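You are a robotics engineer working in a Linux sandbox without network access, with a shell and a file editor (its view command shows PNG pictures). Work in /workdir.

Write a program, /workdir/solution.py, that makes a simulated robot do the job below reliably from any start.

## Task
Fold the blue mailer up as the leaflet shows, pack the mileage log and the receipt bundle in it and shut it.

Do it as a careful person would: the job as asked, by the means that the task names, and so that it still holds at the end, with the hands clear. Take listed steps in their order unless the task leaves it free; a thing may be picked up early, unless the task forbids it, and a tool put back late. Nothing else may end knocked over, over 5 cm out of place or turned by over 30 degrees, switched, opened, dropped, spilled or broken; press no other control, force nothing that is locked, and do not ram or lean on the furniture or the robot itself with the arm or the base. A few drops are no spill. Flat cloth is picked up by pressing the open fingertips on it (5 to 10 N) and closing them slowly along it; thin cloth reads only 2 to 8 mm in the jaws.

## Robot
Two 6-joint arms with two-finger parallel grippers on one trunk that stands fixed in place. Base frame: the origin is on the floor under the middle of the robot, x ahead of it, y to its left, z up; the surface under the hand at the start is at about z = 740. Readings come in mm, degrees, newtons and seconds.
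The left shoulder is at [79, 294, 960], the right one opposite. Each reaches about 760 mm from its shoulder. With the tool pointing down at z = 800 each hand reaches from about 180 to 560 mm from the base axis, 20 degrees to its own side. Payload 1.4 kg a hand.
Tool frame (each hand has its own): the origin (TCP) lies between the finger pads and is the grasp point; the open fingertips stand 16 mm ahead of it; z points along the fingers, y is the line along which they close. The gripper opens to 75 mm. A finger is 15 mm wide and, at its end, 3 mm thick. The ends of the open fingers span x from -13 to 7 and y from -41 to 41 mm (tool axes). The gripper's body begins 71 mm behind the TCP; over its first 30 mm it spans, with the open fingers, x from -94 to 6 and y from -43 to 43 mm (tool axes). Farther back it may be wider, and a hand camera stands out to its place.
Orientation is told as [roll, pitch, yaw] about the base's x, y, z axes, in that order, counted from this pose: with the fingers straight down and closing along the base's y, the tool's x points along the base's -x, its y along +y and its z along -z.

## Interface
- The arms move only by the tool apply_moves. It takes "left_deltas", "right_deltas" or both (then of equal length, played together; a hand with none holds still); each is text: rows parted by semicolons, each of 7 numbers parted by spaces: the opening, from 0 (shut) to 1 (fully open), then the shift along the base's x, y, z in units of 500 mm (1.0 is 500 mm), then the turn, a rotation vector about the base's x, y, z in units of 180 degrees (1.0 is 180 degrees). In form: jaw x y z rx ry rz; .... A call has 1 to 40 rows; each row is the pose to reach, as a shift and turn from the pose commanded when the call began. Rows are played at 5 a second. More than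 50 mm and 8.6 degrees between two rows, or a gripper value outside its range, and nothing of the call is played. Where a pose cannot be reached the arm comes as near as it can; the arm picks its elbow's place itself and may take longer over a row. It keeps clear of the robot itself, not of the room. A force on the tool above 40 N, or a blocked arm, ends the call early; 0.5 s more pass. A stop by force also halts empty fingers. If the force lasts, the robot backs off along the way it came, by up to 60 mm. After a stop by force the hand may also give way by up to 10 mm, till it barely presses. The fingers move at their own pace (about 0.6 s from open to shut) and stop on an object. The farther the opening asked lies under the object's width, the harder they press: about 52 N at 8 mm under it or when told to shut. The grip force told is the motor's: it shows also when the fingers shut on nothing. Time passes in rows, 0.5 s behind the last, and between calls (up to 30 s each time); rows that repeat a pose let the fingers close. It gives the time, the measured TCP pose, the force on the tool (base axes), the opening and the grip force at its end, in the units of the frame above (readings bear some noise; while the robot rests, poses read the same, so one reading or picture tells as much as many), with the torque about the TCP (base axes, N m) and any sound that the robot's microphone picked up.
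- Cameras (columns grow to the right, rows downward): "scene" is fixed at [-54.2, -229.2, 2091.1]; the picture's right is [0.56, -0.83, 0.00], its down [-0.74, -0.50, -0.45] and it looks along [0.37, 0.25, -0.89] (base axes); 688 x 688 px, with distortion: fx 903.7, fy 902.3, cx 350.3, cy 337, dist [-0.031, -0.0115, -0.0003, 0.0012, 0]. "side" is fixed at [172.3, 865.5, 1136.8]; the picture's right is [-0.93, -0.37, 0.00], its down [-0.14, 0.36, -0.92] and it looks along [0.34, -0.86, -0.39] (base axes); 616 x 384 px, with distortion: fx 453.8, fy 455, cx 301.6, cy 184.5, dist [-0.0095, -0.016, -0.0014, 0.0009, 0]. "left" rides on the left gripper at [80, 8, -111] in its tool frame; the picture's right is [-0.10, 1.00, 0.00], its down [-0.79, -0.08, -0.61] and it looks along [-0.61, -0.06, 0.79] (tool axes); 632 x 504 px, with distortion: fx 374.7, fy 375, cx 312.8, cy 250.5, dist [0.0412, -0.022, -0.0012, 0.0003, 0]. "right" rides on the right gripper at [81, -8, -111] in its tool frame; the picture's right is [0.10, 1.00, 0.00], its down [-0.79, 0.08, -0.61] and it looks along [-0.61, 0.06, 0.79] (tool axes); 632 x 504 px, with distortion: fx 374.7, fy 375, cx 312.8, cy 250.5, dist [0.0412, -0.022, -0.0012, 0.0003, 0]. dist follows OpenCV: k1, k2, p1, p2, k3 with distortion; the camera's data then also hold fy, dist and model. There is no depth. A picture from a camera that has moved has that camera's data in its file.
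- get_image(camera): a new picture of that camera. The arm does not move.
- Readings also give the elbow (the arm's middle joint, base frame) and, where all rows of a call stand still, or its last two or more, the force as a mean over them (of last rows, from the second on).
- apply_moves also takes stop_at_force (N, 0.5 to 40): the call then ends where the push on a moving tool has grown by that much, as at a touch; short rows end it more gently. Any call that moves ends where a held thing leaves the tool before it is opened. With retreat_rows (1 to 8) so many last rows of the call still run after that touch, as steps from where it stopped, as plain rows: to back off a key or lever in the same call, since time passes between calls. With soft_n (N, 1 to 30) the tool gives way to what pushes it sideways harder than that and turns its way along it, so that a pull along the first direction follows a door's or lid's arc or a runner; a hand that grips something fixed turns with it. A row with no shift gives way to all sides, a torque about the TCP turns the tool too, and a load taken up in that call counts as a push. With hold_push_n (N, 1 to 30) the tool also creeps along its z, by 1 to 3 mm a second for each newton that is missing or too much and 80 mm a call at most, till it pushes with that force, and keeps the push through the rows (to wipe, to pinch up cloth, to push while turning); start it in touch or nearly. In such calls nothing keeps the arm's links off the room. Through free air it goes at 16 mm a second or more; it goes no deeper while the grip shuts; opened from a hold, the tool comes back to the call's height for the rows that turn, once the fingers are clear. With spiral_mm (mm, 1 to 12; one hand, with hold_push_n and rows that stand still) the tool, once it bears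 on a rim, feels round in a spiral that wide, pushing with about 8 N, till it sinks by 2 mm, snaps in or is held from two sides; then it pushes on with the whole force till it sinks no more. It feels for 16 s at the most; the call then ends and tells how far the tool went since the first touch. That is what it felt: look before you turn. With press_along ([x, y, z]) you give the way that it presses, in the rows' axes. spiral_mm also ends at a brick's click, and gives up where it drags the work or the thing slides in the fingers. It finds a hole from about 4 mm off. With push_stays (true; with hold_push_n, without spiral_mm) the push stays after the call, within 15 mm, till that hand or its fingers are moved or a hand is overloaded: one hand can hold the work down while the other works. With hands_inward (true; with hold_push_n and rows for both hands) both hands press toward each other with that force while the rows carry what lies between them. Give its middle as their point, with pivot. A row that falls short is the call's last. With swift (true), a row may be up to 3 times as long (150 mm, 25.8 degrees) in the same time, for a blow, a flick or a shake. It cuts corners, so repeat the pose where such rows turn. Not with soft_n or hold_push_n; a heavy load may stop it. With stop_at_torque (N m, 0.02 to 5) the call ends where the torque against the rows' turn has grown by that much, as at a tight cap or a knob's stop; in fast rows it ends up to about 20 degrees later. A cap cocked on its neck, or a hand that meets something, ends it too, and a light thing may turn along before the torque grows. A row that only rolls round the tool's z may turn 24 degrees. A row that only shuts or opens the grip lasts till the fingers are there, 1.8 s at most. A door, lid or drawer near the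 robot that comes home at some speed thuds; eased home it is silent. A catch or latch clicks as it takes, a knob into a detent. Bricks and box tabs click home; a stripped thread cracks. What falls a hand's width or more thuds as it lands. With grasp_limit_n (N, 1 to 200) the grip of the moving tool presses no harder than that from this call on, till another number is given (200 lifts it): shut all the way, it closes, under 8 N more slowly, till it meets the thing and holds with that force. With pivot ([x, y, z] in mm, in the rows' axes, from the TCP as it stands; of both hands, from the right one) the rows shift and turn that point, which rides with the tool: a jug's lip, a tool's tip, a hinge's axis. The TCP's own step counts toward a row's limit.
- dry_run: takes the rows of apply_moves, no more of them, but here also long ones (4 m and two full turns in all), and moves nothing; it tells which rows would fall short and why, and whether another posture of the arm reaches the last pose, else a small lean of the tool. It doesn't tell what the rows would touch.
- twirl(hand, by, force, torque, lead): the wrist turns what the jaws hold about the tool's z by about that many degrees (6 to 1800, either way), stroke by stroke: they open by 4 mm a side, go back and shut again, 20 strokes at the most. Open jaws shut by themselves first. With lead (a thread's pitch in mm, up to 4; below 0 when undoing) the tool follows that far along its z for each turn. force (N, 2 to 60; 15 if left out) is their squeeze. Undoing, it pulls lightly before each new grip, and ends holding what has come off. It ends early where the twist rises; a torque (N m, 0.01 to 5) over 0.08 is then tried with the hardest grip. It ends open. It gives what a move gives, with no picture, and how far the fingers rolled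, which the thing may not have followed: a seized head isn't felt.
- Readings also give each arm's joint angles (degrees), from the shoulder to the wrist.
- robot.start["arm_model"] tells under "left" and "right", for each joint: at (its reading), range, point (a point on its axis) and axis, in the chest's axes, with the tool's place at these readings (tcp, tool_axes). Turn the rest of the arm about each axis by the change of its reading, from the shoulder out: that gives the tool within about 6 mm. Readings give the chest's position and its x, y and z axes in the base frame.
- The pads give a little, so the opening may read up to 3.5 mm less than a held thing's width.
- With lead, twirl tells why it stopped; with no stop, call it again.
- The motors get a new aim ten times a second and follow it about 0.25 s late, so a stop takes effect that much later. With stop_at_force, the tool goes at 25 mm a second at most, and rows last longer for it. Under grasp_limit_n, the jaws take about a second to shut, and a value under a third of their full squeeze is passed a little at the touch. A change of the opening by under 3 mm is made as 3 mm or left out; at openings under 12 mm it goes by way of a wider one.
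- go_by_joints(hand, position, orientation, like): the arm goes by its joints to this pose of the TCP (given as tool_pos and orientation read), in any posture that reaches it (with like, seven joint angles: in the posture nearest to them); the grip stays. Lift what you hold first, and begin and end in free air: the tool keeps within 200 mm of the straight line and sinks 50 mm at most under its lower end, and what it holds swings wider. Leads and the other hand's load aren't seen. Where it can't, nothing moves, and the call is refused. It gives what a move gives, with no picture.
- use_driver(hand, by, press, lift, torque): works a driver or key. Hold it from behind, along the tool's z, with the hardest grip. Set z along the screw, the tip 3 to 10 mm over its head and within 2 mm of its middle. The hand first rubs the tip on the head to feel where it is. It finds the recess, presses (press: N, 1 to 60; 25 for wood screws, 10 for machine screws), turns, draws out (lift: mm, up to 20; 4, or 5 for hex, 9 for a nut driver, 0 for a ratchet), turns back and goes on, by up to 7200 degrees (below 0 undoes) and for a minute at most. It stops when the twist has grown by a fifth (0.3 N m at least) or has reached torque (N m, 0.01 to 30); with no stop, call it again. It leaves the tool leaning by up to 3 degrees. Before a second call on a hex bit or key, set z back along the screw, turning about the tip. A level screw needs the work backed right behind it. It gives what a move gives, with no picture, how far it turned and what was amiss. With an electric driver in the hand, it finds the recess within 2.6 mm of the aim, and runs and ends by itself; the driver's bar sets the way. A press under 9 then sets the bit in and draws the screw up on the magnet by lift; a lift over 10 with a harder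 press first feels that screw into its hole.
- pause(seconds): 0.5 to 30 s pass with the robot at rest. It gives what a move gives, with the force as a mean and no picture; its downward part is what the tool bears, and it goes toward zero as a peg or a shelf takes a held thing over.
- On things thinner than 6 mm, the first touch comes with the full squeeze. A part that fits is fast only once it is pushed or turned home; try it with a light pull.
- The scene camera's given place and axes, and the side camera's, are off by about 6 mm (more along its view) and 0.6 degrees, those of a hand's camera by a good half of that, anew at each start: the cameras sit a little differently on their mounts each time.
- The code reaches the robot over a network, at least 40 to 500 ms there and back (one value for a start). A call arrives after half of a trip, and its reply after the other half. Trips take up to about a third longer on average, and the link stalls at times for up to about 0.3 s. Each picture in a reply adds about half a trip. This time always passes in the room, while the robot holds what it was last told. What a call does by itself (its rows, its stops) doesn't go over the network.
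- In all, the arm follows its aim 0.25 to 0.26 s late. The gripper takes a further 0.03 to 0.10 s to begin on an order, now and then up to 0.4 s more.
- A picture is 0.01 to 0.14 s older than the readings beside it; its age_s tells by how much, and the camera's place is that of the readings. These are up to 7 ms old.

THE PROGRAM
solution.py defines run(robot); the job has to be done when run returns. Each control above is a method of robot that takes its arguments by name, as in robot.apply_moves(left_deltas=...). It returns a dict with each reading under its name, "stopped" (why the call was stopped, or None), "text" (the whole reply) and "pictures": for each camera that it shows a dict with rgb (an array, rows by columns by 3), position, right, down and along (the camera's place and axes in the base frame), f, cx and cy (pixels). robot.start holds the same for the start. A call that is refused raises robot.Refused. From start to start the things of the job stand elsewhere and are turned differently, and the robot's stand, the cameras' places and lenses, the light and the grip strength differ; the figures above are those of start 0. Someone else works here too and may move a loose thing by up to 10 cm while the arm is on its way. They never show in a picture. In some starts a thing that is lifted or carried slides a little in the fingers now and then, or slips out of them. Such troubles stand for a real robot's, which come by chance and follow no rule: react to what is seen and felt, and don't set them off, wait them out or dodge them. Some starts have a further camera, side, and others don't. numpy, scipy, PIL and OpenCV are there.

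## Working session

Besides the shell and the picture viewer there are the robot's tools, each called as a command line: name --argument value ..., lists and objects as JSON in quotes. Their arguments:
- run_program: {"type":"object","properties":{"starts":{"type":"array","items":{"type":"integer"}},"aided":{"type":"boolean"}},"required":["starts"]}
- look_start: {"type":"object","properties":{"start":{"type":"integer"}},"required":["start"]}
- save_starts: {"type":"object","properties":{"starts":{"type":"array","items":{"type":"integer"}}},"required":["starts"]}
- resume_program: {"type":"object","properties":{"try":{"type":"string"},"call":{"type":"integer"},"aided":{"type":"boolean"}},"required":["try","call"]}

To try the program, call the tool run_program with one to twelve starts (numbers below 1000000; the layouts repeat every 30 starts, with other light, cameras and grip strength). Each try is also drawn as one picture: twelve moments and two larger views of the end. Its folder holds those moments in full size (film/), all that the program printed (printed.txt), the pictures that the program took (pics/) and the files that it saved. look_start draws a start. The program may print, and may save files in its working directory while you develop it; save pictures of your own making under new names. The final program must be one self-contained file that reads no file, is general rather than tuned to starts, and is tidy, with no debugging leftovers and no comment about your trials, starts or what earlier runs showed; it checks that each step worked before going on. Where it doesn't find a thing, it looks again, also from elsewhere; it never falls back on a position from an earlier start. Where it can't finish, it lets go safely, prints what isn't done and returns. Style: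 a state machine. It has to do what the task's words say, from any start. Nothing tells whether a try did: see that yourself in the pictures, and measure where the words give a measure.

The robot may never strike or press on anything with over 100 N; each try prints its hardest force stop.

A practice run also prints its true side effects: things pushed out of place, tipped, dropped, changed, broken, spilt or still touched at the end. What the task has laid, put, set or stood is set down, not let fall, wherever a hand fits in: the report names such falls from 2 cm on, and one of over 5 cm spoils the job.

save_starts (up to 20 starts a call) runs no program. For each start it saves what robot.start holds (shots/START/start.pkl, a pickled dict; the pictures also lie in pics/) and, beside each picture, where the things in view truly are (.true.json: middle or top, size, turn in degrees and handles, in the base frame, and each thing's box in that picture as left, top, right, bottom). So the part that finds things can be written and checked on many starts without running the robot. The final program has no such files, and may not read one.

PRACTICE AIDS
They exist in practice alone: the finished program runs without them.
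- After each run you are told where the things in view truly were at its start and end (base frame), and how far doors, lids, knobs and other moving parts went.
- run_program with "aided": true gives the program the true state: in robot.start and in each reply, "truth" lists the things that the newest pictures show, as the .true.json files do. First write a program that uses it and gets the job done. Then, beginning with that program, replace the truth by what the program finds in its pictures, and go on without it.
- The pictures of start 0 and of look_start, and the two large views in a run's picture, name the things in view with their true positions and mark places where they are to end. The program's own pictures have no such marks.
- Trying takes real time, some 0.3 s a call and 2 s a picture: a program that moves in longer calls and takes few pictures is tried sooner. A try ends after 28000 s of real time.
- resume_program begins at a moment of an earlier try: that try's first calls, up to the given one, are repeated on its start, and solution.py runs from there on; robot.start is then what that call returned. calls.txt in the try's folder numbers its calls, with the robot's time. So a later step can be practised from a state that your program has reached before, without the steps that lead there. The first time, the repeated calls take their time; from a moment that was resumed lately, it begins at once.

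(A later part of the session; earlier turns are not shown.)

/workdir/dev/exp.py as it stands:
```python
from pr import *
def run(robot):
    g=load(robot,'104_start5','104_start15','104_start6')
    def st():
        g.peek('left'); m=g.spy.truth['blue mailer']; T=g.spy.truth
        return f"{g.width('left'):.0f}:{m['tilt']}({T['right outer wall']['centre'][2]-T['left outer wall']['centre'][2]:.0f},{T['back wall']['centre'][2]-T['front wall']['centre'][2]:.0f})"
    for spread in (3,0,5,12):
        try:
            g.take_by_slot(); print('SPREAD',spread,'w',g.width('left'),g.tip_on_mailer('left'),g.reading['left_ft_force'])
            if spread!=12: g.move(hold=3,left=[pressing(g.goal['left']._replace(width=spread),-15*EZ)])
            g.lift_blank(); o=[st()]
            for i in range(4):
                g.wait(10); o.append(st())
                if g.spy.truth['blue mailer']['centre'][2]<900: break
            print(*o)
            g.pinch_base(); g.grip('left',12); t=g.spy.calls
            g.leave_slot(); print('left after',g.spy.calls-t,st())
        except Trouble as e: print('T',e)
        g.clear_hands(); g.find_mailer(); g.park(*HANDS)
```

View /workdir/pics/v.png

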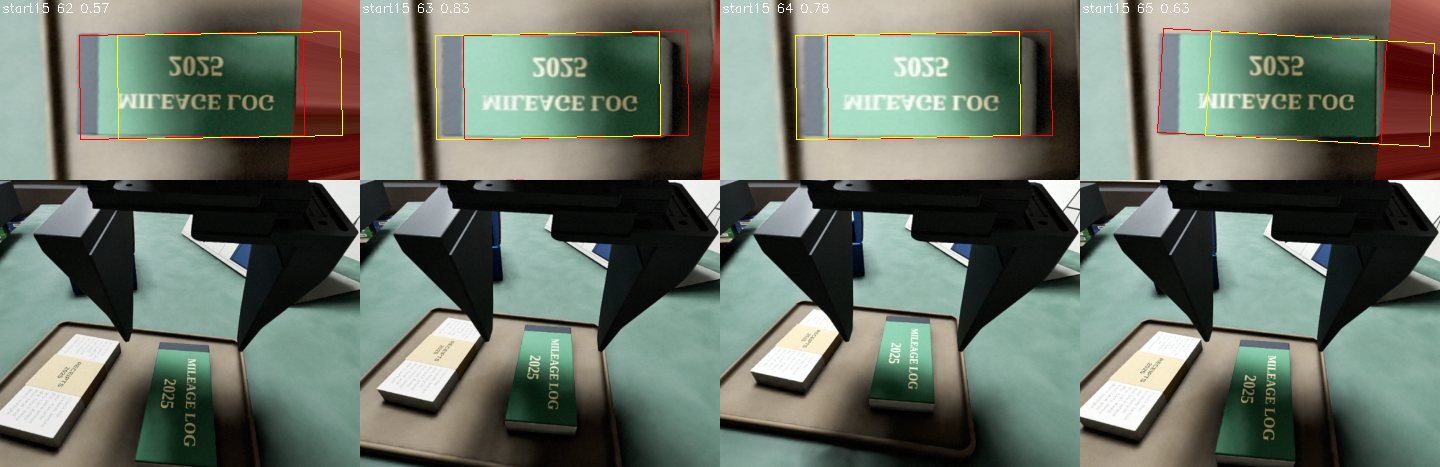

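```bash
cd /workdir; printf 'from dv import *\ndef run(robot):\n    Dev(robot).run()\n' > dev/exp.py; ls; ls dev; wc -l src/*.py; cat solution.py
```

```text
dev
lg
ll
pics
runs
shots
solution.py
src
start0
__pycache__
allfake.sh
avg.py
body.py
cal22.pkl
calfit.py
calfit2.py
calre.py
clear.py
core.py
core086.py
dbg.py
design.py
dv.py
e1.py
ed.py
ev1.py
ev2.py
ev3.py
exp.py
exp_right.py
fa.py
fake.py
fitk.py
inhand.py
it1.py
it2.py
items.py
lagfit.py
lagfit2.py
lagfit3.py
lay.py
ld1.py
ld2.py
ld3.py
ld4.py
lib.py
lid1.py
logrect.py
lr2.py
mk.py
o1.py
o2.py
o3.py
o4.py
o5.py
o6.py
o7.py
o8.py
opt.py
ov.py
p1.py
p2.py
p3.py
p4.py
pk1.py
pk2.py
pp.py
pr.py
q1.py
rect.py
sc2.py
sc3.py
sc4.py
scan.sh
sheet.py
src_086
src_093
src_104
stub.py
t1.py
t2.py
t3.py
t9.py
tips.py
top.py
top2.py
tray.py
vis0.py
which
zoom.py
  165 src/a_geom.py
  147 src/b_mailer.py
  357 src/c_vision.py
   67 src/c_witems.py
  351 src/d_rig.py
  817 src/e_steps.py
  111 src/f_machine.py
 2015 total
import sys; sys.path.insert(0,'/workdir/dev')
import exp
def run(robot):
    import io, contextlib, traceback
    with open('log.txt','w') as f, contextlib.redirect_stdout(f):
        try: exp.run(robot)
        except Exception: print(traceback.format_exc()[-700:])
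```

```bash
cd /workdir; cat src/a_geom.py src/b_mailer.py src/c_witems.py
```

```text
import contextlib
import copy
import functools
import itertools
import math
import re
from collections import namedtuple

import cv2
import numpy as np
from numpy.linalg import inv, norm
from scipy.spatial import ConvexHull
from scipy.spatial.distance import cdist

TABLE = 740.0
HANDS = ('left', 'right')
OTHER = {'left': 'right', 'right': 'left'}
SIDE = {'left': 1, 'right': -1}
EX, EY, EZ = np.eye(3)


class Trouble(Exception):
    """A step did not work out."""


class Lost(Trouble):
    """The mailer is not where it was believed to be."""


# ---------------------------------------------------------------- geometry (mm, degrees)

def sin(a):
    return math.sin(math.radians(a))


def cos(a):
    return math.cos(math.radians(a))


def unit(v):
    v = np.asarray(v, float)
    return v / norm(v, axis=-1, keepdims=True)


def rot(vector):
    return cv2.Rodrigues(np.radians(np.asarray(vector, float)))[0]


def rotvec(R):
    return np.degrees(cv2.Rodrigues(np.ascontiguousarray(R[:3, :3]))[0].ravel())


def frame(R=None, p=None):
    M = np.eye(4)
    if R is not None:
        M[:3, :3] = R
    if p is not None:
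        M[:3, 3] = p
    return M


def about(point, vector):
    R = rot(vector)
    return frame(R, point - R @ point)


def put(M, points):
    return np.asarray(points, float) @ M[:3, :3].T + M[:3, 3]


def between(A, B, s):
    return frame(rot(s * rotvec(B[:3, :3] @ A[:3, :3].T)) @ A[:3, :3], A[:3, 3] + s * (B[:3, 3] - A[:3, 3]))


def blend(table, key):
    """Interpolates between the rows of a table."""
    return np.array([np.interp(key, list(table), column) for column in zip(*table.values())])


def apart(A, B):
    return norm(A[:3, 3] - B[:3, 3]), norm(rotvec(A[:3, :3] @ B[:3, :3].T))


def heading(v):
    return math.degrees(math.atan2(v[1], v[0]))


def flat(x, y, yaw, z=TABLE):
    return frame(rot(EZ * yaw), [x, y, z])


def squared_up(R):
    u, _, vt = np.linalg.svd(R)
    return u @ vt


DOWN = np.diag([-1.0, 1.0, -1.0])


def from_rpy(rpy):
    return rot(EZ * rpy[2]) @ rot(EY * rpy[1]) @ rot(EX * rpy[0]) @ DOWN


def to_rpy(pose):
    R = pose[:3, :3] @ DOWN
    return [heading(R[2, [2, 1]]), -math.degrees(math.asin(R[2, 0])), heading(R[:, 0])]


# ---------------------------------------------------------------- arm

JOINTS = [0, 1, 3, 4, 5, 6]
SERVO_STIFFNESS = np.array([80, 80, 80, 10, 10, 10.0])  # N m per radian
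TIP = np.array([1.0, 0.0, 16.0])


class Arm:
    """Kinematics of one arm as its motors read it."""

    def __init__(self, model, chest):
        self.at = np.array(model['at'], float)[JOINTS]
        self.limits = np.array(model['range'], float)[JOINTS]
        self.points = np.array(model['point'], float)[JOINTS] + chest
        self.axes = unit(np.array(model['axis'], float)[JOINTS])
        self.tool = frame(squared_up(np.array(model['tool_axes'], float).T), np.array(model['tcp']) + chest)

    def chain(self, q):
        """Tool pose, and a point on and the direction of each joint's axis."""
        M, points, axes = np.eye(4), [], []
        for point, axis, turn in zip(self.points, self.axes, q - self.at):
            points.append(put(M, point))
            axes.append(M[:3, :3] @ axis)
            M = M @ about(point, axis * turn)
        return M @ self.tool, np.array(points), np.array(axes)

    def forward(self, q):
        return self.chain(q)[0]

    def solve(self, pose, near):
        """Joint angles for a pose, and what is left of the error."""
        best = self.descend(pose, near)
        for swing in (-60, 60):
            if best[1] > 0.5:
                best = min(best, self.descend(pose, np.array([near[0], 10, 120, swing, 45, 0])), key=lambda found: found[1])
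        return best

    def descend(self, pose, q):
        for _ in range(40):
            M, points, axes = self.chain(q)
            error = np.r_[pose[:3, 3] - M[:3, 3], 200 * np.radians(rotvec(pose[:3, :3] @ M[:3, :3].T))]
            if np.abs(error).max() < 0.03:
                break
            J = np.vstack([np.cross(axes, M[:3, 3] - points).T, 200 * axes.T])
            step = np.degrees(np.linalg.solve(J.T @ J + 25 * np.eye(6), J.T @ error))
            q = np.clip(q + step * min(1, 25 / np.abs(step).max()), *self.limits.T)
        return q, norm(error)

    def spare(self, q):
        """Degrees left to the nearest joint limit."""
        return np.minimum(q - self.limits[:, 0], self.limits[:, 1] - q).min()

    def give(self, q, force, at):
        """How far the soft joints give way while the tool's point `at` pushes with a force."""
        M, points, axes = self.chain(q)
        return np.degrees(np.cross(axes, put(M, at) - points) @ force / 1000 / SERVO_STIFFNESS)


# ---------------------------------------------------------------- mailer
# Its frame: origin under the middle of the base, x toward the lid, y to the left, z up.

CARD = 3.0
WALL_X, WALL_H = 46.5, 55.0
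EAR_Y, OUTER_Y, TOP_Y, INNER_Y, STRIP_END = 79.9, 83.3, 138.3, 145.2, 198.0
LID_X, TUCK_X, WING_Y, SLOT_Y = 101.5, 191.0, 72.0, 76.3

# hinge: a point of the crease; out: the way the panel runs from it; cuts: its cut edges, counterclockwise.
Panel = namedtuple('Panel', 'parent hinge out outline cuts')


def both_sides(half):
    return [(x, -y) for x, y in half[::-1] if y] + half


def build_panels():
    panels = {}

    def add(name, parent, hinge, out, cuts, sx=1, sy=1):
        cuts = [np.array(cut, float)[::sx * sy] * [sx, sy] for cut in cuts[::sx * sy]]
        panels[name] = Panel(parent, np.array([hinge[0] * sx, hinge[1] * sy, CARD / 2]),
                             np.array([out[0] * sx, out[1] * sy, 0.0]), np.vstack(cuts), cuts)

    def corners(*points):
        return [[p] for p in points]

    add('base', None, (0, 0), (1, 0),
        corners((WALL_X, -OUTER_Y), (WALL_X, OUTER_Y), (-WALL_X, OUTER_Y), (-WALL_X, -OUTER_Y)))
    rim = both_sides([(90.7, 0), (91.5, 4.2), (93.8, 7.8), (97.3, 10.1), (101.5, 11), (101.5, EAR_Y)])
    add('front wall', 'base', (WALL_X, 0), (1, 0), [[(WALL_X, -EAR_Y)], rim, [(WALL_X, EAR_Y)]], sx=-1)
    add('back wall', 'base', (WALL_X, 0), (1, 0),
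        corners((WALL_X, -EAR_Y), (LID_X, -EAR_Y), (LID_X, EAR_Y), (WALL_X, EAR_Y)))
    add('lid', 'back wall', (LID_X, 0), (1, 0),
        corners((LID_X, -WING_Y), (TUCK_X, -WING_Y), (TUCK_X, WING_Y), (LID_X, WING_Y)))
    add('tuck flap', 'lid', (TUCK_X, 0), (1, 0),
        [both_sides([(241, 43), (238.7, 53), (233.5, 60.5), (226, 65.4), (217, 67), (TUCK_X, 67)])])
    ear = [(99.3, EAR_Y), (98.6, 97), (84, 122), (54, 122), (50, 118), (50, EAR_Y)]
    wing = [(185.3, WING_Y), (170, 117.5), (143, 117.5), (135, 112.5), (128, 107.5), (121, 101.8), (115.5, 96.3),
            (111, 90.5), (107.8, 85.5), (105.6, 79), (104.8, WING_Y)]
    for hand, s in SIDE.items():
        add(hand + ' front ear', 'front wall', (0, EAR_Y), (0, 1), [ear], sx=-1, sy=s)
        add(hand + ' back ear', 'back wall', (0, EAR_Y), (0, 1), [ear], sy=s)
        add(hand + ' lid wing', 'lid', (0, WING_Y), (0, 1), [wing], sy=s)
        add(hand + ' outer wall', 'base', (0, OUTER_Y), (0, 1),
            [[(48, OUTER_Y), (48, TOP_Y)], [(-48, TOP_Y), (-48, OUTER_Y)]], sy=s)
        add(hand + ' wall top', hand + ' outer wall', (0, TOP_Y), (0, 1),
            [[(44, TOP_Y), (44, INNER_Y)], [(-44, INNER_Y), (-44, TOP_Y)]], sy=s)
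        add(hand + ' inner wall', hand + ' wall top', (0, INNER_Y), (0, 1),
            [[(44, INNER_Y), (41, STRIP_END), (11, STRIP_END)], [(-11, STRIP_END), (-41, STRIP_END), (-44, INNER_Y)]],
            sy=s)
    return panels


PANELS = build_panels()
NAMES = list(PANELS)
CREASES = NAMES[1:]


def lineage(name):
    return [] if name == 'base' else lineage(PANELS[name].parent) + [name]


def unfolded(angles):
    """Each panel's pose in the mailer's frame, given the fold angles by name."""
    poses = {'base': np.eye(4)}
    for name in CREASES:
        panel = PANELS[name]
        poses[name] = poses[panel.parent] @ about(panel.hinge, np.cross(panel.out, EZ) * angles.get(name, 0))
    return poses


def edge_samples():
    """Points along all edges of the flat blank's panels: panel number, place, outward direction, whether it is a cut."""
    slots = [np.array([(-11, -2.5), (-11, 2.5), (11, 2.5), (11, -2.5), (-11, -2.5)]) + [0, s * SLOT_Y] for s in (1, -1)]
    lines = [('base', slot, True) for slot in slots]
    for name in CREASES:
        panel = PANELS[name]
        lines += [(name, cut, True) for cut in panel.cuts]
        lines += [(name, panel.outline[[-1, 0]], False), (panel.parent, panel.outline[[0, -1]], False)]
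    samples = []
    for name, line, cut in lines:
        for a, b in zip(line, line[1:]):
            n = max(1, int(norm(b - a) / (4 if cut else 8)))
            samples += [(NAMES.index(name), [*(a + (b - a) * (i + 0.5) / n), CARD / 2], np.cross([*unit(b - a), 0], EZ), cut)
                        for i in range(n)]
    return map(np.array, zip(*samples))


def panel_map():
    """The flat blank at two pixels a millimetre, each pixel holding its panel's number (255 outside)."""
    image = np.full((1000, 1000), 255, np.uint8)
    for k, name in enumerate(NAMES):
        cv2.fillPoly(image, [np.round((PANELS[name].outline + 250) * 2).astype(np.int32)], k)
    return image


EDGE_PANEL, EDGE_PLACE, EDGE_OUT, EDGE_CUT = edge_samples()
PANEL_MAP = panel_map()
CARRIED = np.array([[crease in lineage(name) for crease in CREASES] for name in NAMES], int)


def panel_at(points):
    index = np.clip(np.round((points[..., :2] + 250) * 2), 0, 999).astype(int)
    return PANEL_MAP[index[..., 1], index[..., 0]]


def first_hit(poses, eye, targets):
    """For rays from the eye: the share of the way to each target at which they meet a panel, and which."""
    share, which = np.full(len(targets), np.inf), np.full(len(targets), -1)
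    for k, name in enumerate(NAMES):
        back = inv(poses[name])
        start, way = put(back, eye), (targets - eye) @ back[:3, :3].T
        s = (CARD / 2 - start[2]) / np.where(np.abs(way[:, 2]) < 1e-6, 1e-6, way[:, 2])
        hit = (s > 0) & (s < share) & (panel_at(start + way * s[:, None]) == k)
        share[hit], which[hit] = s[hit], k
    return share, which


def face_samples(step=10):
    places = np.mgrid[-100:241:step, -195:196:step].reshape(2, -1).T.astype(float)
    places = places[panel_at(places) != 255]
    rim = np.flatnonzero(EDGE_CUT)[::2]
    return np.r_[panel_at(places), EDGE_PANEL[rim]], np.vstack([np.c_[places, [CARD / 2] * len(places)], EDGE_PLACE[rim]])


FACE_PANEL, FACE_PLACE = face_samples()


def card_points(angles):
    """Points all over the card, in the mailer's frame."""
    poses = np.array(list(unfolded(angles).values()))[FACE_PANEL]
    return np.einsum('nij,nj->ni', poses[:, :3, :3], FACE_PLACE) + poses[:, :3, 3]


def fold_axes(name, angle):
    """At a fold angle: the way the panel runs from its crease and the way it folds, in its parent's frame."""
    out = PANELS[name].out
    return out * cos(angle) + EZ * sin(angle), EZ * cos(angle) - out * sin(angle)


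def crease_moment(name, angle):
    """N mm that it takes to fold a crease this far."""
    length = {'wall': 160 if 'outer' not in name and 'inner' not in name else 92, 'lid': 144, 'flap': 134, 'ear': 49,
              'wing': 80, 'top': 88}[name.split()[-1]]
    return 1.3 * length * max(0, min(1, angle / 15))


# ---------------------------------------------------------------- the things to pack

THICK, TRAY = 16.0, 4.0
BRIGHT, GREEN, YELLOW = np.array([[1, 1, 1], [-3, 3, 0], [3, 0, -3]]) / 3
# least, least_packed: how well the marks must show outside and inside the mailer.
# marks: (a colour that falls off across a line of the top face, by about how much, a point, the way across, half its length)
# tint: how much a pixel has of the colour that is its own; patches: where and how much of it the top face has.
Item = namedtuple('Item', 'name breadth least least_packed marks tint patches')
ITEMS = [
    Item('mileage log', 52, 0.43, 0.28,
         [(GREEN, 0.35, (u, s * 26), (0, s), 16) for u in (-39, -6, 27) for s in (1, -1)]
         + [(GREEN, 0.35, (u, v), (np.sign(u), 0), 11) for u in (-56, 44) for v in (-13, 13)]
         + [(BRIGHT, 0.3, (u, 0), (np.sign(50 - u), 0), 22) for u in (44, 56)],
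         lambda r, g, b: g - np.maximum(r, b), [((-56, 44), (-26, 26), 1), ((-41, 41), (-15, -7), 0.4), ((-14, 14), (7, 16), 0.4)]),
    Item('receipt bundle', 50, 0.55, 0.62,
         [(BRIGHT, 0.3, (u, s * 25), (0, s), 16) for u in (-33, 33) for s in (1, -1)]
         + [(BRIGHT, 0.3, (s * 50, v), (s, 0), 11) for v in (-13, 13) for s in (1, -1)]
         + [(YELLOW, 0.2, (s * 16, v), (s, 0), 11) for v in (-13, 13) for s in (1, -1)],
         lambda r, g, b: np.minimum(r, g) - b, [((-16, 16), (-25, 25), 1)])]


def find_item(picture, camera, item, middle, reach, top):
    """Best pose of an item's underside near a place, and how well its marks show there (1 at best)."""
    step, border = max(2, reach / 80), 70
    n, m = int((reach + border) / step), int(border / step)
    offsets = np.stack(np.meshgrid(*[np.arange(-n, n + 1) * step] * 2, [0], indexing='ij'), -1)[:, :, 0]
    seen = put(inv(camera), offsets + [*middle[:2], top])
    pixels = picture.project(seen)
    view = np.log(sample(cv2.GaussianBlur(picture.rgb, (0, 0), 0.8), pixels).astype(np.float32) + 12)
    view = np.dstack([view, picture.shows(pixels) & (seen[..., 2] > 20)]).astype(np.float32)
    best = (-np.inf, None)
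    for yaw in range(0, 360, 4):
        turned = cv2.warpAffine(view, cv2.getRotationMatrix2D((n, n), -yaw, 1), view.shape[:2])
        score, means = 0, {}
        for colour, fall, point, across, half in item.marks:
            size = tuple(int((7 if c else 2 * half) / step) | 1 for c in across[::-1])
            if size not in means:
                means[size] = cv2.blur(turned, size)
            inner, outer = (means[size][m + i:i - m, m + j:j - m] for i, j in
                            np.round((np.array(point) + np.outer([-4, 4], across)) / step).astype(int))
            known = np.minimum(inner[..., 3], outer[..., 3]) > 0.9
            shown = np.tanh((inner - outer)[..., :3] @ colour.astype(np.float32) / fall)
            score = score + known * np.clip(2.5 * shown - 0.6, -0.8, shown.clip(0)) / len(item.marks)
        i, j = np.unravel_index(score.argmax(), score.shape)
        if score[i, j] > best[0]:
            best = (score[i, j], flat(*middle[:2], yaw, top - THICK) @ frame(p=offsets[i + m, j + m]))
    return best[1], best[0]


def centre_item(picture, camera, item, pose):
    """Slides a pose along the item till the colours of its top face fit best."""
    u, v = np.meshgrid(np.arange(-85.0, 86), np.arange(-20.0, 21))
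    pixels = picture.project(put(inv(camera) @ pose, np.dstack([u, v, np.full(u.shape, THICK)])))
    tint = item.tint(*np.moveaxis(np.log(sample(picture.rgb, pixels).astype(np.float32) + 12), 2, 0))
    known = picture.shows(pixels)
    tint = np.clip(2 * tint / max(np.percentile(tint * known, 92), 0.15) - 0.7, 0, 1)

    def misfit(guess):
        shift, end = guess
        face = np.zeros(u.shape)
        for (u0, u1), (v0, v1), share in item.patches:
            face[(u0 <= end * (u - shift)) & (end * (u - shift) < u1) & (v0 <= end * v) & (end * v < v1)] = share
        return np.sum(known * (tint - face) ** 2)

    return pose @ frame(p=min(itertools.product(range(-25, 26), (1, -1)), key=misfit)[0] * EX)
```

```bash
cd /workdir; cat src/c_vision.py
```

```text
# ---------------------------------------------------------------- pictures

class Picture:
    def __init__(self, name, data):
        self.name, self.rgb = name, np.asarray(data['rgb'])
        self.pose = frame(squared_up(np.array([data['right'], data['down'], data['along']], float).T), data['position'])
        self.focal = np.array([data['f'], data.get('fy', data['f'])], float)
        self.centre = np.array([data['cx'], data['cy']], float)
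        self.dist = np.array(data.get('dist', [0] * 5), float)
        r, g, b = np.moveaxis(self.rgb.astype(np.float32), 2, 0)
        light = 2 * b + g + r
        blue = (2 * b - g - r - 0.04 * light) / (cv2.GaussianBlur(light, (0, 0), 3) + 40)
        self.blue = cv2.GaussianBlur(np.maximum(blue, -0.05), (0, 0), 0.7)
        self.hidden = np.zeros(self.blue.shape, np.uint8)
        self.joints = self.mount = self.width = None

    def project(self, points):
        """Pixels of points given in the camera's own axes."""
        z = np.maximum(points[..., 2], 1e-3)
        x, y = points[..., 0] / z, points[..., 1] / z
        k1, k2, p1, p2, k3 = self.dist
        r2 = np.minimum(x * x + y * y, 2.0)
        g = 1 + r2 * (k1 + r2 * (k2 + r2 * k3))
        return self.centre + self.focal * np.stack([x * g + 2 * p1 * x * y + p2 * (r2 + 2 * x * x),
                                                    y * g + 2 * p2 * x * y + p1 * (r2 + 2 * y * y)], -1)

    def shows(self, pixels, margin=4):
        h, w = self.blue.shape
        inside = np.all((pixels > margin) & (pixels < [w - 1 - margin, h - 1 - margin]), -1)
        index = np.clip(pixels, 0, [w - 1, h - 1]).astype(int)
        return inside & (self.hidden[index[..., 1], index[..., 0]] == 0)

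    def hide(self, hulls, grow=15):
        """Marks what lies behind convex bodies, given in the camera's axes."""
        mask = np.zeros_like(self.hidden)
        for hull in hulls:
            hull = hull[hull[:, 2] > 5]
            if len(hull):
                cv2.fillConvexPoly(mask, cv2.convexHull(np.clip(self.project(hull), -3e3, 3e3).astype(np.int32)), 1)
        self.hidden |= cv2.dilate(mask, np.ones((grow, grow), np.uint8))


def sample(image, pixels):
    pixels = pixels.astype(np.float32)
    return cv2.remap(image, pixels[..., 0], pixels[..., 1], cv2.INTER_LINEAR, borderMode=cv2.BORDER_REPLICATE)


def edge_response(image, pixels, normals, radius):
    """How much the image falls off across each edge at offsets from -radius to radius, and its value beyond."""
    offsets = np.arange(-radius - 2, radius + 3.0)
    line = pixels[:, None] + normals[:, None] * offsets[:, None]
    along = (normals[:, ::-1] * [-2, 2])[:, None]
    profile = (sample(image, line - along) + sample(image, line) + sample(image, line + along)) / 3
    beyond = (profile[:, 3:-1] + profile[:, 4:]) / 2
    return (profile[:, :-4] + profile[:, 1:-3]) / 2 - beyond, np.minimum(profile[:, 3:-1], profile[:, 4:])


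def find_edges(image, pixels, normals, radii):
    """Offset of the best step from blue to not blue along each normal, and whether there is one."""
    radius = int(radii.max()) + 1
    step, beyond = edge_response(image, pixels, normals, radius)
    far = np.arange(-radius, radius + 1) / radii[:, None]
    score = np.where((np.abs(far) <= 1) & (beyond < 0.16), np.minimum(step, 0.3) * (1 - 0.5 * far ** 2), 0)
    score[:, 1:-1] *= (step[:, 1:-1] >= step[:, :-2]) & (step[:, 1:-1] >= step[:, 2:])
    best, rows = score[:, 1:-1].argmax(1) + 1, np.arange(len(pixels))
    a, b, c = step[rows, best - 1], step[rows, best], step[rows, best + 1]
    return best - radius + np.clip(0.5 * (a - c) / np.minimum(a - 2 * b + c, -1e-6), -1, 1), score[rows, best] > 0.05


def hand_hulls(width):
    """The fingers, their carriage, the motor and the camera as convex bodies in the tool's frame."""
    finger = [(6, 0, 16), (6, 2, 16), (-5, 0, 16), (-5, 2, 16), (6, 0, -58), (6, 24, -58), (-70, 0, -45), (-70, 18, -45),
              (-94, 0, -60), (-94, 24, -60)]

    def block(xs, ys, zs):
        return np.array([(x, y, z) for x in xs for y in ys for z in zs], float)

    half = max(43, width / 2 + 24)
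    return [(np.array(finger, float) + [0, width / 2, 0]) * [1, s, 1] for s in (1, -1)] + [
        block((6, -94), (-half, half), (-58, -82)), block((-12, -76), (-32, 32), (-82, -200)),
        block((-12, 96), (-18, 18), (-98, -130))]


def find_fingertips(picture, camera):
    """Pairs of a fingertip (tool's frame) and its pixel, found by the finger's outline."""
    light = cv2.GaussianBlur(np.log(picture.rgb[..., 1:].astype(np.float32).sum(2) + 40), (0, 0), 0.8)
    found, back = [], inv(camera)
    shifts = np.stack(np.meshgrid(np.arange(-18, 18.1, 0.5), np.arange(-18, 18.1, 0.5)), -1).reshape(-1, 2)
    for s in (1, -1):
        corners = np.array([(5.5, 6.8, -7), (5.5, 1.7, 16), (5.5, 0, 16), (-4.5, 0, 16), (-19, 0, 1)])
        corners = (corners + [0, picture.width / 2, 0]) * [1, s, 1]
        outline = picture.project(put(back, corners))
        score = 0
        for a, b, n in zip(outline, outline[1:], (8, 3, 4, 4)):
            normal = unit((b - a)[::-1] * [-s, s])
            at = shifts[:, None] + a + (b - a) * ((np.arange(n) + 0.5) / n)[:, None]
            score = score + np.clip(sample(light, at + 1.2 * normal) - sample(light, at - 1.2 * normal), -0.1, 0.6).sum(1)
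        if score.max() > 3.5:
            found.append((corners[2], outline[2] + shifts[score.argmax()]))
    return found


def find_outline(picture, camera, angles, middle, reach):
    """The best place on the table for the mailer's outline on the blue in a picture, within reach of a point."""
    xs, ys = np.add.outer(middle[:2], [-reach, reach])
    step, pad = 4.0, 64
    grid = np.stack(np.meshgrid(np.arange(xs[0] - pad * step, xs[1] + pad * step + 1, step),
                                np.arange(ys[0] - pad * step, ys[1] + pad * step + 1, step), indexing='ij'), -1)
    seen = put(inv(camera), np.dstack([grid, np.full(grid.shape[:2], TABLE + CARD)]))
    pixels = picture.project(seen)
    r, g, b = np.moveaxis(sample(cv2.GaussianBlur(picture.rgb, (0, 0), 1), pixels).astype(np.float32), 2, 0)
    known = picture.shows(pixels) & (seen[..., 2] > 20)
    blue = known & (sample(picture.blue, pixels) > 0.14) & (b > 50)
    green = known & ~blue & (g > r + 0.08 * g) & (g > 0.93 * b) & (g > 30)
    best, eye = (-np.inf, None), camera[:3, 3]
    for yaw in range(-69, 70, 3):
        inside = np.zeros((2 * pad + 1, 2 * pad + 1), np.uint8)
        for name, pose in unfolded(angles).items():
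            corners = put(flat(*middle[:2], yaw) @ pose, np.insert(PANELS[name].outline, 2, CARD, 1))
            shadow = eye + (corners - eye) * (TABLE + CARD - eye[2]) / (corners[:, 2:] - eye[2]) - middle
            cv2.fillPoly(inside, [np.round(shadow[:, 1::-1] / step + pad).astype(np.int32)], 1)
        rim = cv2.dilate(inside, np.ones((9, 9), np.uint8)) - inside
        score = cv2.matchTemplate(blue.astype(np.float32) - green, inside.astype(np.float32) - rim, cv2.TM_CCORR)
        i, j = np.unravel_index(score.argmax(), score.shape)
        if score[i, j] / inside.sum() > best[0]:
            best = (score[i, j] / inside.sum(), flat(xs[0] + i * step, ys[0] + j * step, yaw))
    return best[1]


def find_lid(picture, seen_from, angles):
    """The lid angle that best explains the blue that stands out beyond the outline of the shut mailer."""
    def covered(lid):
        mask = np.zeros_like(picture.hidden)
        for name, pose in unfolded({**angles, 'lid': lid}).items():
            corners = put(seen_from @ pose, np.insert(PANELS[name].outline, 2, CARD / 2, 1))
            cv2.fillPoly(mask, [picture.project(corners).round().astype(np.int32)], 1)
        return mask

    beyond = (cv2.dilate(covered(90), np.ones((9, 9), np.uint8)) | picture.hidden) == 0
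    votes = np.where(picture.blue > 0.14, 1, -1) * beyond
    return max(range(90, -1, -3), key=lambda lid: np.sum(votes * covered(lid)) - 25 * (lid < 90))


# ---------------------------------------------------------------- what the robot believes

Edges = namedtuple('Edges', 'panel world pixels normals gradient')


class Sighting(namedtuple('Sighting', 'due met')):
    def worth(self):
        return self.met - 0.5 * (self.due - self.met)

    def share(self):
        return self.met / max(self.due, 1)

    def fails(self):
        return self.met < 0.45 * self.due - 8


class Belief:
    """A Kalman filter over the arms' and cameras' errors, the mailer's place and its fold angles."""

    OFFSETS = {'left': slice(0, 6), 'right': slice(15, 21)}
    FOOT = {'left': slice(6, 9), 'right': slice(21, 24)}
    MOUNT = {'left': slice(9, 15), 'right': slice(24, 30), 'scene': slice(30, 36)}
    PLACE, FOLDS = slice(36, 42), slice(42, 42 + len(CREASES))

    def __init__(self, arms):
        self.arms = arms
        per_arm = [2.2] * 6 + [3] * 3 + [3, 3, 8] + [0.3] * 3
        spread = np.array(per_arm * 2 + [6, 6, 18, 0.5, 0.5, 0.5] + [1] * 6 + [0.1] * len(CREASES))
        self.x, self.cov = np.zeros(len(spread)), np.diag(spread ** 2.0)
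        self.anchor, self.root, self.last_joints = np.eye(4), 'base', {}
        self.slack = np.full(len(CREASES), 0.1)  # by how much each fold may change unseen

    def copy(self):
        twin = copy.copy(self)
        twin.x, twin.cov, twin.slack = self.x.copy(), self.cov.copy(), self.slack.copy()
        return twin

    def root_pose(self):
        change = self.x[self.PLACE]
        return frame(rot(change[3:]) @ self.anchor[:3, :3], self.anchor[:3, 3] + change[:3])

    def mailer(self):
        return self.root_pose() @ inv(unfolded(self.angles())[self.root])

    def put_root(self, pose, spread=None):
        self.anchor, self.x[self.PLACE] = pose, 0
        if spread is not None:
            self.cov[self.PLACE], self.cov[:, self.PLACE] = 0, 0
            self.loosen(self.PLACE, spread)

    def hang_from(self, name):
        """From now on the other panels' places follow from this one's."""
        self.put_root(self.mailer() @ unfolded(self.angles())[name])
        self.root = name

    def lay_mailer(self, shift, turn, pose=None):
        """The mailer lies on the table, about where it was believed to be."""
        pose, self.root = self.mailer() if pose is None else pose, 'base'
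        self.put_root(flat(*pose[:2, 3], heading(pose[:3, 0])), [shift, shift, 0.05, 0.05, 0.05, turn])

    def angles(self):
        return dict(zip(CREASES, self.x[self.FOLDS]))

    def angle(self, name):
        return self.x[self.FOLDS][CREASES.index(name)]

    def expect(self, name, angle, spread):
        i = self.FOLDS.start + CREASES.index(name)
        self.x[i], self.cov[i], self.cov[:, i] = angle, 0, 0
        self.cov[i, i], self.slack[CREASES.index(name)] = spread ** 2, spread

    def loosen(self, part, spread):
        self.cov[part, part] += np.diag(np.square(spread))

    def tool(self, hand, joints):
        return frame(p=self.x[self.FOOT[hand]]) @ self.arms[hand].forward(joints + self.x[self.OFFSETS[hand]])

    def joints_for(self, hand, pose, near):
        offsets = self.x[self.OFFSETS[hand]]
        q, error = self.arms[hand].solve(frame(p=-self.x[self.FOOT[hand]]) @ pose, near + offsets)
        return q - offsets, error

    def mount_error(self, name):
        error = self.x[self.MOUNT[name]]
        return frame(rot(error[3:]), error[:3])

    def camera(self, picture):
        if picture.name in HANDS:
            return self.tool(picture.name, picture.joints) @ picture.mount @ self.mount_error(picture.name)
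        return picture.pose @ self.mount_error(picture.name)

    def update(self, J, residual, noise):
        gain = self.cov @ J.T @ inv(J @ self.cov @ J.T + np.eye(len(J)) * noise ** 2)
        self.x = self.x + gain @ residual
        self.cov = self.cov - gain @ J @ self.cov

    def see_fingertips(self, picture):
        part = self.MOUNT[picture.name]
        for tip, pixel in find_fingertips(picture, picture.mount @ self.mount_error(picture.name)):
            def shown(error):
                return picture.project(put(inv(picture.mount @ frame(rot(error[3:]), error[:3])), tip))
            J, error = np.zeros((2, len(self.x))), self.x[part]
            J[:, part] = np.array([(shown(error + 0.01 * e) - shown(error)) / 0.01 for e in np.eye(6)]).T
            miss = pixel - shown(error)
            if miss @ inv(J @ self.cov @ J.T + np.eye(2)) @ miss < 16:
                self.update(J, miss, 1.0)

    def edges(self, picture, camera, mailer, angles):
        """The edges that should show as the end of a blue face."""
        poses = {name: mailer @ pose for name, pose in unfolded(angles).items()}
        stack, eye = np.array([poses[name] for name in NAMES])[EDGE_PANEL], camera[:3, 3]
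        middle = np.einsum('nij,nj->ni', stack[:, :3, :3], EDGE_PLACE) + stack[:, :3, 3]
        out = np.einsum('nij,nj->ni', stack[:, :3, :3], EDGE_OUT)
        sight = unit(eye - middle)
        facing = np.sum(stack[:, :3, 2] * sight, 1)
        face = stack[:, :3, 2] * np.sign(facing)[:, None]
        rounded = unit(np.cross(sight, np.cross(out, face)))
        world, back = middle + np.where(EDGE_CUT[:, None], face, rounded) * CARD / 2, inv(camera)
        local = put(back, world)
        pixels = picture.project(local)
        motion = np.stack([picture.project(local + 0.1 * back[:3, k]) - pixels for k in range(3)], -1) / 0.1
        along = np.einsum('nij,nj->ni', motion, np.cross(face, out))
        normals = unit(along[:, ::-1] * [-1, 1] + 1e-9)
        gradient = np.einsum('ni,nij->nj', normals, motion)
        sign = np.sign(np.sum(gradient * out, 1))[:, None]
        normals, gradient = normals * sign, gradient * sign
        cut_shows = EDGE_CUT & (-CARD * np.sum(gradient * face, 1) > 2)
        clear = first_hit(poses, eye, middle - 1.5 * out)[1] == EDGE_PANEL
        share, _ = first_hit(poses, eye, world + np.where(EDGE_CUT[:, None], 4 * unit(gradient), 0))
        ok = clear & (np.isinf(share) | cut_shows & (share > 1.02)) & (np.abs(facing) > 0.15)
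        ok &= (local[:, 2] > 30) & picture.shows(pixels)
        return Edges(EDGE_PANEL[ok], world[ok], pixels[ok], normals[ok], gradient[ok]), poses

    def edge_jacobian(self, picture, camera, edges, poses):
        """How far each edge moves along its normal, in pixels, with each part of the state."""
        J = np.zeros((len(edges.panel), len(self.x)))

        def turning(points, axes):
            return np.radians(np.einsum('nk,njk->nj', edges.gradient, np.cross(axes, edges.world[:, None] - points)))

        J[:, self.MOUNT[picture.name]] = -np.c_[edges.gradient @ camera[:3, :3], turning(camera[:3, 3], camera[:3, :3].T)]
        if picture.name in HANDS:
            _, points, axes = self.arms[picture.name].chain(picture.joints + self.x[self.OFFSETS[picture.name]])
            J[:, self.OFFSETS[picture.name]] = -turning(points, axes)
            J[:, self.FOOT[picture.name]] = -edges.gradient
        J[:, self.PLACE] = np.c_[edges.gradient, turning(poses[self.root][:3, 3], np.eye(3))]
        hinges = np.array([put(poses[name], PANELS[name].hinge) for name in CREASES])
        axes = np.array([poses[name][:3, :3] @ np.cross(PANELS[name].out, EZ) for name in CREASES])
        J[:, self.FOLDS] = turning(hinges, axes) * (CARRIED[edges.panel] - CARRIED[NAMES.index(self.root)])
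        return J

    def fit(self, picture, reach, nudge=0):
        """Fits the mailer's edges to a picture. Returns how many edge points were due and how many were met."""
        if picture.name in HANDS:
            moved = np.abs(picture.joints - self.last_joints.get(picture.name, picture.joints))
            self.loosen(self.OFFSETS[picture.name], 0.04 + 0.15 * np.tanh(moved / 15))
            self.last_joints = {**self.last_joints, picture.name: picture.joints}
        prior, weight = self.x, inv(self.cov)
        self.x = prior + nudge
        for limit in reach * np.array([1, 0.8, 0.6, 0.45, 0.3, 0.2, 0.15, 0.1, 0.1]):
            camera = self.camera(picture)
            edges, poses = self.edges(picture, camera, self.mailer(), self.angles())
            if len(edges.panel) < 10:
                self.x = prior
                return Sighting(0, 0)
            J = self.edge_jacobian(picture, camera, edges, poses)
            radii = np.clip(2.5 * np.sqrt(np.sum(J @ self.cov * J, 1)), 4, max(limit, 4))
            offsets, found = find_edges(picture.blue, edges.pixels, edges.normals, radii)
            found &= picture.shows(edges.pixels + offsets[:, None] * edges.normals)
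            step, scale = np.zeros(len(prior)), np.maximum(1, radii / 5)
            for _ in range(4):
                w = found / (1 + ((offsets - J @ step) / scale) ** 2) / (1.5 * scale) ** 2
                cov = inv(weight + J.T @ (J * w[:, None]))
                step = cov @ (J.T @ (w * offsets) + weight @ (prior - self.x))
            self.x = self.x + step
        self.cov = (cov + cov.T) / 2
        self.put_root(self.root_pose())
        return Sighting(len(found), np.sum(found & (np.abs(offsets - J @ step) < 2)))

    def first_fit(self, picture):
        """For a camera that may be far off: the best of fits from many beginnings, and how well it does."""
        nudges = np.random.default_rng(0).multivariate_normal(0 * self.x, self.cov, 30, method='eigh')
        fits = []
        for nudge in [0, *nudges]:
            rival = self.copy()
            fits.append((rival, rival.fit(picture, 45, nudge)))
            if fits[-1][1].share() > 0.85:
                break
        return max(fits, key=lambda fit: fit[1].worth())

    def rivals(self, guesses):
        """This belief, some in which everything has shifted, and one for each guess at a fold angle."""
        yield self.copy()
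        aloft = self.mailer()[2, 3] > TABLE + 5
        for shift, guess in [(5, None)] + [(3, guess) for guess in guesses] + [(14, None)]:
            rival = self.copy()
            rival.loosen(self.PLACE, shift * np.array([1, 1, aloft, 0.6 * aloft, 0.6 * aloft, 0.6]))
            rival.loosen(self.FOLDS, self.slack)
            if guess:
                rival.expect(*guess, 7)
            yield rival

    def after(self, picture, reach, guesses=()):
        """The belief that explains a picture best, and how well it does."""
        self.loosen(self.FOLDS, self.slack / 4)
        best, best_seen = None, None
        for rival in self.rivals(guesses):
            seen = rival.fit(picture, reach if best is None else 1.4 * reach)
            if best is None or seen.worth() > best_seen.worth() + 3 + 0.04 * seen.due:
                best, best_seen = rival, seen
            if not guesses and seen.met >= 0.85 * seen.due:
                break
        return best, best_seen
```

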